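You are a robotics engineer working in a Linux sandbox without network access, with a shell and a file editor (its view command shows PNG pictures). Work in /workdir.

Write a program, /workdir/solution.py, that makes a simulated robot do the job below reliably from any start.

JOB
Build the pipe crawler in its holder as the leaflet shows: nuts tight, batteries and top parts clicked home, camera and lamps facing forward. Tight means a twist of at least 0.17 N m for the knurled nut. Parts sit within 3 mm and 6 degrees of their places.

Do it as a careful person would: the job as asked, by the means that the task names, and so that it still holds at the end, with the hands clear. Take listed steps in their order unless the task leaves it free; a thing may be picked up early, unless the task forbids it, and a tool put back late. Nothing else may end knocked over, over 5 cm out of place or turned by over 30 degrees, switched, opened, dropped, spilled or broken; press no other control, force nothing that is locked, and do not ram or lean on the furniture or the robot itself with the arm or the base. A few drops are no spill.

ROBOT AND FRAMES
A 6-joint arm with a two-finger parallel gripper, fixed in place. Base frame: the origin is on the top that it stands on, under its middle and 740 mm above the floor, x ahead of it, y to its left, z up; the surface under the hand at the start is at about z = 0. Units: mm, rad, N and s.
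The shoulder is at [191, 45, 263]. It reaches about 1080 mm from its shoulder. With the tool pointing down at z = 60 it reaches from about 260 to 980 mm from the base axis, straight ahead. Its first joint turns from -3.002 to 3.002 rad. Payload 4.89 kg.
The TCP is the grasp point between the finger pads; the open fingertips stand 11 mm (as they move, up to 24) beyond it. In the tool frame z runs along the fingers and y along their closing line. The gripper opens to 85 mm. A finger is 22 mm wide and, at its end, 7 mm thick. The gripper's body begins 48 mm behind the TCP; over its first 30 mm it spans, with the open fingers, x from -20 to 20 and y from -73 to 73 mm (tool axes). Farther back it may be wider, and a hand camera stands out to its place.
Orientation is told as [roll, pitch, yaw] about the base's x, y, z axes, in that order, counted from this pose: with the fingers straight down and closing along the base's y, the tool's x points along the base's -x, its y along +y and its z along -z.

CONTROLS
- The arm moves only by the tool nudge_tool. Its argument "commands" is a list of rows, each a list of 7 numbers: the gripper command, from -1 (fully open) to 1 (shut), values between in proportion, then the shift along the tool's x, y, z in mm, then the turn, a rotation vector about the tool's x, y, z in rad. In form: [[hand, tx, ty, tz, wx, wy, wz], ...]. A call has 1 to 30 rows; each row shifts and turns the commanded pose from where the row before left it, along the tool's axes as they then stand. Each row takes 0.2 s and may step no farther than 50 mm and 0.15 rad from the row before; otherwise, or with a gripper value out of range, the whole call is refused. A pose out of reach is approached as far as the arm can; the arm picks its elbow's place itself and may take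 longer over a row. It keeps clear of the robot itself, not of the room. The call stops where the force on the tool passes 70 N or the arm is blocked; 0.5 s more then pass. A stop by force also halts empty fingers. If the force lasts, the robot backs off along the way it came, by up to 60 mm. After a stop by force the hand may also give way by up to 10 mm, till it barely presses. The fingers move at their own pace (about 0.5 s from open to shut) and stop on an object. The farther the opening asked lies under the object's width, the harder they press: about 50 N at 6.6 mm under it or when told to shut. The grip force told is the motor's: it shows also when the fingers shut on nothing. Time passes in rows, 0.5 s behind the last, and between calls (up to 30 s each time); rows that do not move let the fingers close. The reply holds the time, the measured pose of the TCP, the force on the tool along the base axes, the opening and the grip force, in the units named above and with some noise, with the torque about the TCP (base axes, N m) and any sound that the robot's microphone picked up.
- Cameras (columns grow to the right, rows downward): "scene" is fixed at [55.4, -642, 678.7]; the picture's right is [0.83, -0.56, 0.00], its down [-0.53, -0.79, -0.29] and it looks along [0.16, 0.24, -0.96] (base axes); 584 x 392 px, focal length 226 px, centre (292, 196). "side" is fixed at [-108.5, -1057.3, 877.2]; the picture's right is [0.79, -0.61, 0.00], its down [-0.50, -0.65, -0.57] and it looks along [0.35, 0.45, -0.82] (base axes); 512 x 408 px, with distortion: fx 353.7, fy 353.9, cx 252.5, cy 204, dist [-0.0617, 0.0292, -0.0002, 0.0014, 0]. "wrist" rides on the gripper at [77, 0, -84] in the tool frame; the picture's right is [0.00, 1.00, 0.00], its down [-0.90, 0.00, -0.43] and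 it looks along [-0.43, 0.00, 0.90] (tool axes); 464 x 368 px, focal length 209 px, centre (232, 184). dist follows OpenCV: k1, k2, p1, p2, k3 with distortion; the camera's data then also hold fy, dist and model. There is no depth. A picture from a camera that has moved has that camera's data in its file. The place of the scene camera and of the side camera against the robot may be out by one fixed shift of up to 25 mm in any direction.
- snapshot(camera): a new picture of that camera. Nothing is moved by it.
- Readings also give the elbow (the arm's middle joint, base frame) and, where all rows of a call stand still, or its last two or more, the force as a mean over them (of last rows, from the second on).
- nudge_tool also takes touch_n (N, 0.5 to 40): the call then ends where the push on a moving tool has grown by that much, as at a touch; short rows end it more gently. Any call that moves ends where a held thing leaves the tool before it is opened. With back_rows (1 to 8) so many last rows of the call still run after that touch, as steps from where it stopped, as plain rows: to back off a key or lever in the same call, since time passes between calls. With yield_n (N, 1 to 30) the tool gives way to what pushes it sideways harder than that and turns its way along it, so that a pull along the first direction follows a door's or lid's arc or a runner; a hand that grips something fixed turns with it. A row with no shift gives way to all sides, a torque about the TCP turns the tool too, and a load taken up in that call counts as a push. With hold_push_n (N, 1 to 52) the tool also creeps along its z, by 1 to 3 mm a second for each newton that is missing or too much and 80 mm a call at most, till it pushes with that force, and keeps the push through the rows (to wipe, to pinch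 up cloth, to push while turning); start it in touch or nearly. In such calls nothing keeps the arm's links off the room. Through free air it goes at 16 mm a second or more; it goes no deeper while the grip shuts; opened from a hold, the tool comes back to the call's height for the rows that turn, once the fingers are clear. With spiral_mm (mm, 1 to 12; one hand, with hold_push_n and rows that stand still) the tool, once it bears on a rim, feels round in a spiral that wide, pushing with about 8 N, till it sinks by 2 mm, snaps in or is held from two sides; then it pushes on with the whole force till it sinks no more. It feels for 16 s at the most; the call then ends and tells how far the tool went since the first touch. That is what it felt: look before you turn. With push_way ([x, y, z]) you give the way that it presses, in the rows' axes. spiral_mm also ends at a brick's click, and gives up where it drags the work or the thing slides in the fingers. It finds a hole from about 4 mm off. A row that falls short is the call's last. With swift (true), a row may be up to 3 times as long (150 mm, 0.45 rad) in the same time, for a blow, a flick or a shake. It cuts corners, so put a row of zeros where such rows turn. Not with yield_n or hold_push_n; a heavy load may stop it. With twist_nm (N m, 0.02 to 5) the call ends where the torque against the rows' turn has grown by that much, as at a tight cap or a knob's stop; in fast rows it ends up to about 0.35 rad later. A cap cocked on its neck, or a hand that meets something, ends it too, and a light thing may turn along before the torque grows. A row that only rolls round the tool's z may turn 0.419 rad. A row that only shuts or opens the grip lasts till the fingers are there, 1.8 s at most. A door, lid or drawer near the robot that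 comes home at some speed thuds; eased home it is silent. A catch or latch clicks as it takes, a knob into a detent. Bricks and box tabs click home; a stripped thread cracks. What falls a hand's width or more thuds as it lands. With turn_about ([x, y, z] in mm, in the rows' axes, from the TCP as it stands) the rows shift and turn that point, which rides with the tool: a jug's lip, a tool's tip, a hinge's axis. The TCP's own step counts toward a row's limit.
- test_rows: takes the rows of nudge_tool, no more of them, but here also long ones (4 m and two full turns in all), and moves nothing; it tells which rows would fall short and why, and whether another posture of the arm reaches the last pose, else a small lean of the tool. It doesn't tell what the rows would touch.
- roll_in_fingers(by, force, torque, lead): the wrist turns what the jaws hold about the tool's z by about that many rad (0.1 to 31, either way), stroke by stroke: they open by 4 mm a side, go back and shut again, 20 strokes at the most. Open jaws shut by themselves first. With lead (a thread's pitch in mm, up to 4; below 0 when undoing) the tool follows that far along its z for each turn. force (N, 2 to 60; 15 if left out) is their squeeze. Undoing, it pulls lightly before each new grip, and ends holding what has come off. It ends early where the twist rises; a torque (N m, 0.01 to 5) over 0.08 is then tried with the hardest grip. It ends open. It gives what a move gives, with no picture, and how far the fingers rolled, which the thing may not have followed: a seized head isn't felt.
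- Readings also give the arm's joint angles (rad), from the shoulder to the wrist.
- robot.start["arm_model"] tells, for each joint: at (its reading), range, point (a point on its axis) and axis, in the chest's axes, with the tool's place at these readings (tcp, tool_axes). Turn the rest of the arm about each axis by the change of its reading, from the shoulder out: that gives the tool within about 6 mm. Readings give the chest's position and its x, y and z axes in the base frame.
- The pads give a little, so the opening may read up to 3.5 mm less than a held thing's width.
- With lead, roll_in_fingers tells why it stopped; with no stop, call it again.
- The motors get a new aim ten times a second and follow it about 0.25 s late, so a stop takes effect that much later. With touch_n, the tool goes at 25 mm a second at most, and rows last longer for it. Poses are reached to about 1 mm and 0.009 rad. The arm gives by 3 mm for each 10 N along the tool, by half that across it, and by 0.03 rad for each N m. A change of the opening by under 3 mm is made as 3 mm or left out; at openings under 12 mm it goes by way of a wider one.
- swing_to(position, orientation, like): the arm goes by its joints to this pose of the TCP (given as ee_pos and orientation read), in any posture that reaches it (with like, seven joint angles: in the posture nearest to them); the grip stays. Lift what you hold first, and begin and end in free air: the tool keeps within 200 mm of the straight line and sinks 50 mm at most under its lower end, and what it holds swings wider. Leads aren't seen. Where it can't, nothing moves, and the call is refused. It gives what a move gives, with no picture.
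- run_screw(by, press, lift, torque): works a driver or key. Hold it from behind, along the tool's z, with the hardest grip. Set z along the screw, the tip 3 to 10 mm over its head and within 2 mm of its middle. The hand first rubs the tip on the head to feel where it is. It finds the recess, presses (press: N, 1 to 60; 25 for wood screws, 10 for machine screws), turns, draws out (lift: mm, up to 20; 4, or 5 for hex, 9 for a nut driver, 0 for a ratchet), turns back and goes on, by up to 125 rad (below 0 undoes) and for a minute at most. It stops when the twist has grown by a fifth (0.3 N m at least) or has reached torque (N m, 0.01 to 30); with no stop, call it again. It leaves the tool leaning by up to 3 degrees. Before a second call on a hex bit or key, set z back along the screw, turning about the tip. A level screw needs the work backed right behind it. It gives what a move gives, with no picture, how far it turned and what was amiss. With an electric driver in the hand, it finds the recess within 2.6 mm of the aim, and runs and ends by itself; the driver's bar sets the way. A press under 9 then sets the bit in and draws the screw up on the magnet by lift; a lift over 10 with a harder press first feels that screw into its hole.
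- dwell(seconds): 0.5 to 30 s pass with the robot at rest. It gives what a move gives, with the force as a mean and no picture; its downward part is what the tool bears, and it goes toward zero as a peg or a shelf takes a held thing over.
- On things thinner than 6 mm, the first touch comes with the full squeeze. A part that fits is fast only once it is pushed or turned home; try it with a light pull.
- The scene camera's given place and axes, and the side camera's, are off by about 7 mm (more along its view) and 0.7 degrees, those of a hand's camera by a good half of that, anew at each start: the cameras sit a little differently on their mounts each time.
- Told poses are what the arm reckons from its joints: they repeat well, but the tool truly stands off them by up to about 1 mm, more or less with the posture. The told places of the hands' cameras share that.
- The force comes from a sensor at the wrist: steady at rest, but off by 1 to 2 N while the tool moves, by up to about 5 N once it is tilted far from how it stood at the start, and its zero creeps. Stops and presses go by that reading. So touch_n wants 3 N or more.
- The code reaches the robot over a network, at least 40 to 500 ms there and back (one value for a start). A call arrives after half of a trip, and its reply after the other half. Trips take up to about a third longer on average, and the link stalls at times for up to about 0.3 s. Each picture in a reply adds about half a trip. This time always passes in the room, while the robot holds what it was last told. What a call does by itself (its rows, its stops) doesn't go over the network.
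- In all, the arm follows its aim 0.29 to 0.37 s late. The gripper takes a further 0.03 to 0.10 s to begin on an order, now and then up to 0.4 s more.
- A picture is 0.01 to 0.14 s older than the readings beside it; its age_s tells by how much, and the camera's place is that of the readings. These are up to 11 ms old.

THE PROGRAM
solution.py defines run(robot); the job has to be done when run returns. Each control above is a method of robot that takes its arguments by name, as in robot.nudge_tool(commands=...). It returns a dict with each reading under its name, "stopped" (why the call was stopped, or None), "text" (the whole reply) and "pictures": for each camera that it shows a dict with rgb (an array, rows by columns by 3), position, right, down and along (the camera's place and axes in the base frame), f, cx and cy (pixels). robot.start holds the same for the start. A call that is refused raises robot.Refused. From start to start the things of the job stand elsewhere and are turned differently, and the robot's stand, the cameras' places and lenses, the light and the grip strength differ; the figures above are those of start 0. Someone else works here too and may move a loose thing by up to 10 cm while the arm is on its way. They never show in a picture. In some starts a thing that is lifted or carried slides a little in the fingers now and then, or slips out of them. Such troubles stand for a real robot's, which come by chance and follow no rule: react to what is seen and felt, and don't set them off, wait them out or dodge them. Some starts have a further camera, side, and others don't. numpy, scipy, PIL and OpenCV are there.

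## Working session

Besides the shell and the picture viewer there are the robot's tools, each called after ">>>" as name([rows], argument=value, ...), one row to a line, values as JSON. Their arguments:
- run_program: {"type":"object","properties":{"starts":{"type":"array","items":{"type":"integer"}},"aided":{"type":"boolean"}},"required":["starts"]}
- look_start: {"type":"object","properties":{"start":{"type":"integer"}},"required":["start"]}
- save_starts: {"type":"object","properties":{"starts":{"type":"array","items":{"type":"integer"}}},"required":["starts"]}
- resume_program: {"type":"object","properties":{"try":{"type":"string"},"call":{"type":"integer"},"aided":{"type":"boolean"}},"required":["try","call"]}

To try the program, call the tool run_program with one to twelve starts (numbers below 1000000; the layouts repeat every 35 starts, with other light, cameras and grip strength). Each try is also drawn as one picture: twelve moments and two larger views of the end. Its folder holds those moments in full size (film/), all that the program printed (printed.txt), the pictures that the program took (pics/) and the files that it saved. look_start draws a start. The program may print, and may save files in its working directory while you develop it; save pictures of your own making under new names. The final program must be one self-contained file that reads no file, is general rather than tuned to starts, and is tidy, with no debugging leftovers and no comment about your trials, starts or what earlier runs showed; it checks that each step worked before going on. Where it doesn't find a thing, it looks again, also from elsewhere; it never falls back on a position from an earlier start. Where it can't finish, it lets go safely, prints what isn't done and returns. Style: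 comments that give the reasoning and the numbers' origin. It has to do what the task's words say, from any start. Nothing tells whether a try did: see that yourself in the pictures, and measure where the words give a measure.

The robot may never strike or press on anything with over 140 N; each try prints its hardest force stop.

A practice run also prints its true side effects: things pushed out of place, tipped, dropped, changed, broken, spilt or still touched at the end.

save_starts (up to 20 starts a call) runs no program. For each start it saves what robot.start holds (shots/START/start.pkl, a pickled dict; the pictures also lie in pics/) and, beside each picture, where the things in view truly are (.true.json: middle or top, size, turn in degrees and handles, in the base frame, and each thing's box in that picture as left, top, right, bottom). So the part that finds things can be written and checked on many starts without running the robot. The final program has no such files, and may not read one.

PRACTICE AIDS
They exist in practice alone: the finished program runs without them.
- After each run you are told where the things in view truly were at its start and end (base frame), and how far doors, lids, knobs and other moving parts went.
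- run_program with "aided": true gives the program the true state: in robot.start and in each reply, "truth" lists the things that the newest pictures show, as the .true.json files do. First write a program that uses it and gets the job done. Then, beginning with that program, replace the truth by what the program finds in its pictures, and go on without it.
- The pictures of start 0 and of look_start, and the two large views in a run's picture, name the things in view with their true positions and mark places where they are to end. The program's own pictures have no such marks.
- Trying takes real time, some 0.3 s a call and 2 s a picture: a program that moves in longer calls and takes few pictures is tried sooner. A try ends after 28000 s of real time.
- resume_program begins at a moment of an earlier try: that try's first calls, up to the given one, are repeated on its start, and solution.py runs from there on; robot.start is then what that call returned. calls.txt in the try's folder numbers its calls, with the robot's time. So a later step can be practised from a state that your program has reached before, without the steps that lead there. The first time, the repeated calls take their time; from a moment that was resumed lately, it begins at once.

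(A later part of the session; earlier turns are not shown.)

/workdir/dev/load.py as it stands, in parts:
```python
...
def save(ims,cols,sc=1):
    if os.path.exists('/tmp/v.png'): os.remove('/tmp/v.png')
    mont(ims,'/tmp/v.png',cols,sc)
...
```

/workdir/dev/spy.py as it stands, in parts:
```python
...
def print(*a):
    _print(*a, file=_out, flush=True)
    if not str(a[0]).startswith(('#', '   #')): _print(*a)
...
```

```bash
cd /workdir; sed -n 1,420p solution.py
```

```text
"""Builds the pipe crawler in its holder, in the order of the leaflet.

Every thing is known by a small solid model. Fitting that model to the hand camera's pictures
gives its pose; the same models serve as obstacles for planning. A part that lies on its side,
or out of comfortable reach, is first stood on a free spot. It is then taken from straight above,
felt into its place and checked there: by the snap of its catch, by its torque, or by sight.

Units are mm, rad and N. A pose is a 4 x 4 matrix, in the base frame unless said otherwise.
"""
import collections
import contextlib
import copy
import functools
import itertools

import cv2
import numpy as np
from scipy.spatial import ConvexHull
from scipy.spatial.distance import cdist
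from scipy.spatial.transform import Rotation

DEG = np.pi / 180
X, Y, Z = np.eye(3)


class Setback(Exception):
    """A step did not work; looking again and planning anew may still get it done."""


class Impasse(Exception):
    """The job can't be finished."""


# ---------------------------------------------------------------------------------------- poses

def shift(x=0.0, y=0.0, z=0.0):
    pose = np.eye(4)
    pose[:3, 3] = x, y, z
    return pose


def turn(vector):
    pose = np.eye(4)
    pose[:3, :3] = cv2.Rodrigues(np.asarray(vector, float))[0]
    return pose


def frame(y_axis, z_axis, origin):
    """The pose with this z axis, and a y axis as near to the given one as can be."""
    z_axis = unit(z_axis)
    y_axis = unit(y_axis - z_axis * (y_axis @ z_axis))
    pose = shift(*origin)
    pose[:3, :3] = np.c_[np.cross(y_axis, z_axis), y_axis, z_axis]
    return pose


def inverse(pose):
    return np.linalg.inv(pose)


def apply(pose, points):
    return points @ pose[:3, :3].T + pose[:3, 3]


def unit(vectors):
    return vectors / (np.linalg.norm(vectors, axis=-1, keepdims=True) + 1e-12)


def turn_vector(pose):
    return Rotation.from_matrix(pose[:3, :3]).as_rotvec()


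def angle_between(a, b):
    return np.arccos(np.clip(((a[:3, :3] * b[:3, :3]).sum() - 1) / 2, -1, 1))


def distance(a, b):
    return np.linalg.norm(a[:3, 3] - b[:3, 3])


def blend(a, b, share):
    """The pose that lies this share of the straight way from a to b."""
    pose = a @ turn(share * turn_vector(inverse(a) @ b))
    pose[:3, 3] += share * (b[:3, 3] - a[:3, 3])
    return pose


def ramp(value, zero, one):
    return np.clip((value - zero) / (one - zero), 0, 1)


# --------------------------------------------------------------------------------------- shapes

BLACK, METAL, YELLOW, ORANGE, RED, GREEN, BLUE, PRINT, PAPER, BENCH = range(10)


def box(x, y, z, rounding=0.0):
    """Corner points of a box. A span is (from, to), or one number for that much to each side."""
    spans = np.array([(-s, s) if np.isscalar(s) else s for s in (x, y, z)], float)
    signs = np.array(list(itertools.product((-1, 1), repeat=3)))
    half = (spans[:, 1] - spans[:, 0])[None] / 2
    if rounding:
        arcs = [v for v in itertools.product(range(3), repeat=3) if sum(v) == 2]
        half = half - rounding + rounding * unit(np.array(arcs, float))
    return spans.mean(1) + (signs[:, None] * half).reshape(-1, 3)


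def rod(axis, span, radius, at=(0, 0), end_radius=None, sides=16):
    """Corner points of a cylinder or cone along the x, y or z axis (0, 1 or 2)."""
    angles = np.arange(sides) * 2 * np.pi / sides
    circle = np.c_[np.cos(angles), np.sin(angles)]
    return np.vstack([np.insert(circle * r + at, axis, level, axis=1)
                      for level, r in zip(span, (radius, end_radius or radius))])


class Shape:
    """A union of convex solids, each given as (colour, corner points).

    Marks (holes, pockets, print) are solids that stand 0.2 mm proud of the face that bears them:
    so they show their outline and colour like any other solid. They are no obstacles.
    Solids whose numbers are given as faint stand against their own colour; no edge is expected of them.
    """

    def __init__(self, solids, marks=(), faint=()):
        self.solids, self.marks = list(solids), list(marks)
        self.colours = np.array([colour for colour, _ in [*solids, *marks]])
        planes, edges, volumes = [], [], []
        for number, (_, points) in enumerate([*solids, *marks]):
            hull = ConvexHull(points)
            volumes.append(hull.volume * (number < len(solids)))
            planes.append(np.unique(hull.equations.round(4), axis=0))
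            normals = hull.equations[:, :3]
            for face, corner in np.ndindex(hull.neighbors.shape):
                other = hull.neighbors[face, corner]
                if face < other and normals[face] @ normals[other] < 0.9999 and number not in faint:
                    ends = points[np.delete(hull.simplices[face], corner)]
                    edges.append([*ends, normals[face], normals[other]])
        self.planes = np.vstack(planes).astype(np.float32)
        self.first_plane = np.cumsum([0] + [len(p) for p in planes[:-1]])
        self.edges = np.array(edges)
        self.points = np.vstack([points for _, points in solids])
        self.boxes = np.array([[[bound(points, 0)] for _, points in solids] for bound in (np.min, np.max)])
        self.low, self.high = self.points.min(0), self.points.max(0)
        self.middle = (self.low + self.high) / 2
        self.radius = np.linalg.norm(self.points - self.middle, axis=1).max()
        bulk = np.bincount(self.colours, volumes)
        self.main_colours = np.flatnonzero(bulk > bulk.max() / 5)
        self.core = np.vstack([(points + points.mean(0)) / 2 for (_, points), volume in zip(solids, volumes)
                               if volume > max(volumes) / 5])

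    def joined(self, other, pose):
        """This shape with another one fixed to it in this pose."""
        return Shape(*[own + [(colour, apply(pose, points)) for colour, points in added]
                       for own, added in ((self.solids, other.solids), (self.marks, other.marks))])

    def hit(self, eye, rays):
        """For each ray from the eye: how many ray lengths to the first solid, and its colour."""
        room = -(self.planes[:, :3] @ eye + self.planes[:, 3]).astype(np.float32)[:, None]
        rate = self.planes[:, :3] @ rays.T.astype(np.float32) + np.float32(1e-9)
        crossing = room / rate
        enter = np.maximum.reduceat(np.where(rate < 0, crossing, 0), self.first_plane)
        leave = np.minimum.reduceat(np.where(rate > 0, crossing, np.inf), self.first_plane)
        enter[enter >= leave] = np.inf
        depth = enter.min(0)
        return depth, np.where(np.isfinite(depth), self.colours[enter.argmin(0)], -1)

    def outline(self, eye, spacing):
        """Points on the contours and creases that the eye sees, and the edges' directions there."""
        start, end, left, right = self.edges.transpose(1, 0, 2)
        seen_left, seen_right = ((eye - start) * left).sum(1) > 0, ((eye - start) * right).sum(1) > 0
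        crease = (left * right).sum(1) < 0.55
        shown = (seen_left ^ seen_right) | (seen_left & crease)
        start, way = start[shown], (end - start)[shown]
        lengths = np.linalg.norm(way, axis=1)
        ends = np.cumsum(lengths)
        along = np.arange(spacing / 2, lengths.sum(), spacing)
        edge = np.searchsorted(ends, along)
        points = start[edge] + way[edge] * (1 - (ends[edge] - along) / lengths[edge])[:, None]
        free = self.hit(eye, points - eye)[0] > 1 - 0.15 / np.linalg.norm(points - eye, axis=1)
        return points[free], unit(way[edge][free])

    def clearance(self, points):
        """A lower bound of each point's distance from the shape; below 0 inside it.

        Close by it goes by the faces' planes, which errs on the safe side round a corner: so no corner
        slips between the points of a 14 mm lattice. Farther off, the solids' boxes tell more nearly.
        """
        heights = self.planes[:, :3] @ points.T + self.planes[:, 3:]
        heights = np.maximum.reduceat(heights, self.first_plane)[:len(self.solids)]
        off_box = np.linalg.norm(points - np.clip(points, *self.boxes), axis=2)
        return np.where(off_box > 14, np.maximum(heights, off_box), heights).min(0)


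# The kit's dimensions, by photogrammetry with the hand camera. Each part's frame is as it sits
# in the crawler: x forward, z up, the origin in the middle of its foot (an axle's: on its axis).
BOTH = (-1, 1)
AXLE_X, STUD_X, BATTERY_X = 79, 60, 37
AXLE_Z, POCKET_FLOOR, HULL_TOP, COVER_TOP, STUD_TOP, MAST_TOP = 38, 27, 44, 72, 82, 112
LAMP_X, LAMP_Y, ANTENNA_X = 94, 16, -94
PEG = 7

# The hull's and the holder's origin is on the table.
HULL_SOLIDS = [(METAL, box(110, 29, (22, HULL_TOP))),
               *[(METAL, rod(2, (HULL_TOP, STUD_TOP), 2.9, (s * STUD_X, 0), sides=10)) for s in BOTH]]
HULL_POCKETS = [(METAL, box((x - half, x + half), y, (40, HULL_TOP + 0.2))) for x, half, y in [
    (0, 17.8, 18.8), *[(s * BATTERY_X, 12.8, 18.8) for s in BOTH],
    *[(s * AXLE_X, half, y) for s in BOTH
      for half, y in ((11.8, 18.8), (4.8, (-28.8, -18.8)), (4.8, (18.8, 28.8)))]]]
HOLDER_SOLIDS = [(BLACK, box(50, 60, (0, 3))), (BLACK, box(115, 17, (0, 30)))]
HULL = Shape(HULL_SOLIDS, HULL_POCKETS)
HULL_IN_HOLDER = Shape(HULL_SOLIDS + HOLDER_SOLIDS, HULL_POCKETS)
AXLE = Shape([*[(BLACK, rod(1, (32 * s, 48 * s), 33, sides=24)) for s in BOTH],
              (METAL, rod(1, (-33, 33), 4, sides=10)), (YELLOW, rod(1, (-5.9, 5.9), 8.8))],
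             [(YELLOW, rod(1, (31.6 * s, 48.4 * s), 18.8)) for s in BOTH])
MOTOR = Shape([(BLACK, box(16.8, 17.9, (0, 24))), (METAL, rod(0, (-17, 17), 12, (0, 25)))])
BATTERY = Shape([(BLUE, box(12, 17.9, (0.3, 36.9)))],
                [(PRINT, box(12.2, 11.5, (27.5, 33))), (PRINT, box(12.2, 9.5, (18.5, 24)))])
COVER = Shape([(YELLOW, box(109.8, 29, (0, 27.8))), (BLACK, box(6.8, 6.8, (27.8, 34.8))),
               *[(BLACK, box(3.8, 3.8, (27.8, 34.8)) + (x, y, 0))
                 for x, y in ((ANTENNA_X, 0), (LAMP_X, LAMP_Y), (LAMP_X, -LAMP_Y))]],
              [(BLACK, rod(2, (20, 28), 3.8, (s * STUD_X, 0), sides=12)) for s in BOTH])
NUT = Shape([(RED, rod(2, (5.2, 15.2), 12.7, sides=24)), (RED, rod(2, (0, 5.2), 7, sides=16))],
            [(BLACK, rod(2, (-0.2, 15.4), 3.2, sides=12))], faint=[1])
MAST = Shape([(METAL, box(13.8, 13.8, (0, 13.8))), (METAL, box(8.6, 8.6, (13.8, 39.8))),
              (BLACK, box(4.8, 4.8, (39.8, 47.3)))], [(BLACK, box(7.4, 7.4, (-0.2, 5)))])
HEAD = Shape([(GREEN, box(14, 14, (0, 9.1))), (GREEN, box((-20, 16), 16, (9.1, 40), 3.3)),
              (BLACK, rod(0, (16, 24.8), 11.9, (0, 25)))], [(BLACK, box(5.5, 5.5, (-0.2, 5)))])
LAMP = Shape([(BLACK, box(10, 10, (0, 9))), (BLACK, box(10, 10, (7, 27.7), 1.5)),
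              (METAL, rod(0, (10, 14), 7.4, (0, 18.5)))], [(BLACK, box(4.5, 4.5, (-0.2, 5)))])
ANTENNA = Shape([(ORANGE, box(10.9, 10.9, (0, 9))), (ORANGE, rod(2, (9, 14), 10.7)),
                 (ORANGE, rod(2, (14, 18), 10.7, end_radius=6)),
                 (ORANGE, rod(2, (17, 55.5), 5.9, end_radius=4.9, sides=12))],
                [(BLACK, box(4.5, 4.5, (-0.2, 5)))])
# What is only kept clear of. The leaflet leans back by 27 degrees; its origin is on its lower edge.
LEAFLET = Shape([(PAPER, apply(turn(-27 * DEG * X), box(210, (0, 2), (0, 297))))])
WALL = Shape([(METAL, box(2000, (190, 900), (0, 2000)))])
BIN = Shape([(RED, box(75, 118, (0, 125)))])
STAND = Shape([(BLACK, box((-130, 152), (-212, 145), (0, 100))),
               (BLACK, rod(2, (100, 330), 78, (60, 0))), (BLACK, rod(2, (100, 1200), 36, (-90, -160)))])


# ---------------------------------------------------------------------------------------- parts

class Thing:
    def __init__(self, shape, pose=None):
        self.shape, self.pose = shape, pose

    @property
    def middle(self):
        return apply(self.pose, self.shape.middle)

    def clearance(self, points):
        return self.shape.clearance(apply(inverse(self.pose), points))

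    def overlaps(self, other):
        """Whether the other thing reaches halfway into the bulk of this one."""
        return other.clearance(apply(self.pose, self.shape.core)).min() < 0

    def hit(self, eye, rays):
        return self.shape.hit(apply(inverse(self.pose), eye), rays @ self.pose[:3, :3])


class Kind:
    """A kind of part.

    folds: in how many turns about its z axis it looks and works the same.
    ups:   its directions that can point up when it rests on the table, the usual one first.
    grips: (closing line, middle, width) for each pair of faces by which it can be moved about.
    hold:  (closing line, fingertips' place, width) for fitting it from above.
    entry: how far above its seat it starts to engage.
    joint: what keeps it there: "weight", "click" or "thread".
    rolls: whether it is round about its y axis.
    """

    def __init__(self, name, shape, folds, ups, grips, hold, entry, joint, rolls=False):
        self.name, self.shape, self.entry, self.joint = name, shape, entry, joint
        self.twins = [turn(2 * np.pi * k / folds * Z) for k in range(folds)]
        self.alike = [twin @ turn(k * 15 * DEG * Y) for twin in self.twins for k in range(24 if rolls else 1)]
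        self.ups = unit(np.array(ups, float))
        self.grips, self.hold = grips, hold

    def yaws(self, up):
        """Turns about the vertical that a search has to try; they shift its far ends by 7 mm at most."""
        span = 2 * np.pi / (len(self.twins) if abs(up[2]) > 0.99 else 1)
        return np.linspace(0, span, int(np.ceil(span / min(20 * DEG, 14 / self.shape.radius))), endpoint=False)

    def plainest(self, pose):
        """Of the poses that look the same, the one that is nearest to a way of resting."""
        return max((pose @ same for same in self.alike),
                   key=lambda same: (self.ups @ same[2, :3]).max() + same[2, 2] / 99)

    def askew(self, pose, other):
        """The angle between two poses of the part, leaving out turns that make no difference."""
        return min(angle_between(pose @ same, other) for same in self.alike)

    def lodged(self, pose, seat):
        """Whether the part has entered this seat, so that a push or a turn may get it home."""
        x, y, z = pose[:3, 3] - seat[:3, 3]
        return np.hypot(x, y) < 8 and z < self.entry - 1 and self.askew(pose, seat) < 16 * DEG

    def settled(self, pose):
        """The direction that comes out on top if the part is put down as it is."""
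        return self.ups[np.argmax(self.ups @ pose[2, :3])]

    def attitudes(self):
        """Turns some 25 degrees apart that cover all the ways in which the part can look."""
        chosen, alike = np.eye(4)[None], np.array(self.alike)
        for vector in Rotation.random(4000, random_state=0).as_rotvec():
            traces = np.einsum("aij,bij->ab", chosen[:, :3, :3], (turn(vector) @ alike)[:, :3, :3])
            if traces.max() < 1 + 2 * np.cos(25 * DEG):
                chosen = np.vstack([chosen, [turn(vector)]])
        return chosen

    def resting(self, up):
        """Its pose on the table with this direction up and its middle over the origin."""
        pose = inverse(frame(X if abs(up[1]) > 0.7 else Y, up, np.zeros(3)))
        x, y, _ = apply(pose, self.shape.middle)
        return shift(-x, -y, -(self.shape.points @ up).min()) @ pose


class Part(Thing):
    """A loose part; its pose is None while its whereabouts are unknown."""

    def __init__(self, kind, pose=None):
        super().__init__(kind.shape, pose)
        self.kind = kind
        self.last_place = None

    def lose(self, place):
        """Forgets the pose, but not where to look first."""
        self.pose, self.last_place = None, place


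AXLES = Kind("wheel axle", AXLE, 2, [Z, Y],
             [(Y, (0, 40, 19), 16), (Y, (0, -40, 19), 16), (X, (0, 0, 0), 17.6), (X, (0, 40, 0), 66)],
             (Y, (0, 40, 9), 16), 16, "weight", rolls=True)
MOTORS = Kind("gear motor", MOTOR, 2, [Z, X, Y],
              [(X, (0, 0, 22), 34), (Y, (0, 0, 15), 35.8)], (X, (0, 0, 19), 34), 17, "weight")
BATTERIES = Kind("battery pack", BATTERY, 2, [X, Z, Y, -Z],
                 [(Y, (0, 0, 22), 35.8), (X, (0, 0, 22), 24), (Z, (0, 0, 18.6), 36.6)],
                 (Y, (0, 0, 20), 35.8), 17, "click")
COVERS = Kind("cover", COVER, 1, [Z, -Z, Y, -Y, X, -X],
              [*[(Y, (x, 0, 17), 58) for x in (0, -40, 40, -75, 75)], (X, (0, 0, 31), 13.6)],
              (Y, (0, 0, 8), 58), 38, "weight")
NUTS = Kind("knurled nut", NUT, 12, [Z, -Z, X],
            [(turn(k * 30 * DEG * Z)[:3, 1], (0, 0, 10), 25.4) for k in range(6)],
            (Y, (0, 0, 4), 25.4), STUD_TOP - COVER_TOP, "thread")
MASTS = Kind("camera mast", MAST, 4, [(-1, 0, -0.197), Z],
             [*[(c, (0, 0, z), w) for z, w in ((9, 27.6), (32, 17.2)) for c in (Y, X)], (Z, (0, 0, 23.6), 47.3)],
             (Y, (0, 0, 15), 17.2), PEG, "click")
HEADS = Kind("camera head", HEAD, 1, [Y, -Y, Z, -Z, X],
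             [(X, (2.4, 0, 25), 44.8), (Y, (-2, 0, 25), 32), (Z, (0, 0, 20), 40)],
             (Y, (0, 0, 13), 32), 7.5, "click")
LAMPS = Kind("head lamp", LAMP, 1, [Y, -Y, Z, -Z, X, -X],
             [(X, (2, 0, 18.5), 24), (Y, (0, 0, 16), 20), (Z, (0, 0, 13.8), 27.7)],
             (X, (2, 0, 13), 24), PEG, "click")
ANTENNAS = Kind("antenna", ANTENNA, 4, [(-1, 0, -0.135), Z],
                [(c, (0, 0, z), w) for z, w in ((7, 21.8), (36, 11.2)) for c in (Y, X)],
                (Y, (0, 0, 3), 21.8), PEG, "click")

# The leaflet's steps, each with the part's seat in the hull's frame.
STEPS = [*[(AXLES, shift(s * AXLE_X, 0, AXLE_Z)) for s in BOTH],
         (MOTORS, shift(0, 0, POCKET_FLOOR)),
         *[(BATTERIES, shift(s * BATTERY_X, 0, POCKET_FLOOR)) for s in BOTH],
         (COVERS, shift(0, 0, HULL_TOP)),
         *[(NUTS, shift(s * STUD_X, 0, COVER_TOP)) for s in BOTH],
         (MASTS, shift(0, 0, COVER_TOP)),
         (HEADS, shift(0, 0, MAST_TOP)),
         (ANTENNAS, shift(ANTENNA_X, 0, COVER_TOP)),
         *[(LAMPS, shift(LAMP_X, s * LAMP_Y, COVER_TOP)) for s in BOTH]]
FINISHED = functools.reduce(lambda shape, step: shape.joined(step[0].shape, step[1]), STEPS, HULL_IN_HOLDER)


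# -------------------------------------------------------------------------------------- the arm

def fingertip(gap):
    """How far the fingertips stand beyond the TCP: they swing on 57.5 mm links, from 11 to 24."""
    return np.sqrt(57.5 ** 2 - (gap / 2 - 5.5) ** 2) - 33


def finger_solids(gap):
    """Pad, finger back, knuckle and the two links of each finger, as 8 corners in the tool frame."""
    y, z = gap / 2, fingertip(gap)

    def bar(half_x, y_from, z_from, y_to, z_to):
        return np.array([(x, span[side], level) for x in (-half_x, half_x) for side in (0, 1)
                         for span, level in ((y_from, z_from), (y_to, z_to))])

    finger = [box(11, (y, y + 7), (z - 38, z)),
              bar(8, (y + 7, y + 15), z - 38, (y + 7, y + 12), z - 10),
              box(14, (y + 1, y + 16), (z - 52, z - 37)),
              bar(20, (6, 21), -78, (y + 1, y + 15), z - 39),
              bar(14, (30, 73), -78 + (85 - gap) / 4, (y + 10, y + 33), z - 45)]
    return [solid * (1, side, 1) for solid in finger for side in BOTH]


def lattice(corners, spacing):
    """Points all over the faces of a solid whose 8 corners come in the order of box()."""
    corners = corners.reshape(2, 2, 2, 3)
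    counts = [int(np.linalg.norm(np.diff(corners, axis=k), axis=-1).max() / spacing) + 2
              for k in range(3)]
    weights = [np.linspace((1, 0), (0, 1), count) for count in counts]
    outer = np.ones(counts, bool)
    outer[1:-1, 1:-1, 1:-1] = False
    return np.einsum("ai,bj,ck,ijkn->abcn", *weights, corners)[outer]


def as_balls(points, radius=0.0):
    return np.c_[points, np.full(len(points), radius)]


def move_balls(pose, balls):
    return np.c_[apply(pose, balls[:, :3]), balls[:, 3]]


@functools.lru_cache(maxsize=None)
def finger_balls(gap):
    return as_balls(np.vstack([lattice(solid, 9) for solid in finger_solids(gap)]))
```

```bash
cd /workdir; python3 - <<'EOF'
from PIL import Image
import glob
fs=sorted(glob.glob('runs/030_start404/pics/*_wrist.png'))[-3:]
print(fs)
ims=[Image.open(f).convert('RGB').resize((696,552),Image.LANCZOS) for f in fs]
W=Image.new('RGB',(696*2,552*2))
for i,im in enumerate(ims): W.paste(im,((i%2)*696,(i//2)*552))
W.save('dev/view404.png')
EOF
sed -n '/^class Builder/,$p' solution.py | head -5; grep -n "^class \|^def " solution.py | tail -60
```

```text
['runs/030_start404/pics/501_wrist.png', 'runs/030_start404/pics/503_wrist.png', 'runs/030_start404/pics/505_wrist.png']
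class Builder(Lookout):
    """Takes the parts to their seats, step by step."""

    # ---------------------------------------------------------------------- taking and leaving

26:class Setback(Exception):
30:class Impasse(Exception):
36:def shift(x=0.0, y=0.0, z=0.0):
42:def turn(vector):
48:def frame(y_axis, z_axis, origin):
57:def inverse(pose):
61:def apply(pose, points):
65:def unit(vectors):
69:def turn_vector(pose):
73:def angle_between(a, b):
77:def distance(a, b):
81:def blend(a, b, share):
88:def ramp(value, zero, one):
97:def box(x, y, z, rounding=0.0):
108:def rod(axis, span, radius, at=(0, 0), end_radius=None, sides=16):
116:class Shape:
244:class Thing:
263:class Kind:
322:class Part(Thing):
377:def fingertip(gap):
382:def finger_solids(gap):
398:def lattice(corners, spacing):
409:def as_balls(points, radius=0.0):
413:def move_balls(pose, balls):
418:def finger_balls(gap):
430:class Arm:
509:def gripper_shape(gap):
515:def screw(pose, motion, axes):
520:def camera_pose(picture):
526:class View:
610:def fit(thing, views, slack=ON_TABLE, others=(), reaches=(4, 2.5, 1.5, 1.5), mounting=None):
661:class ColourView(View):
758:def best_of(matches):
762:def ranked(matches, least):
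766:def shifts_within(span, step, rising=False):
773:class Search:
906:def corridor(pose):
911:def load_balls(shape, grasp):
915:def pad_contact(shape, tool, width):
925:def stands(pose):
930:def turns_needed(up):
935:def strain(joints):
942:def beyond(corners, points):
948:def clearance(balls, things):
959:class Planner:
1238:def paced(poses, step=46.0):
1251:class Hand:
1360:def calibrated(guess, views):
1380:class Lookout:
1602:class Builder(Lookout):
1903:def run(robot):
```

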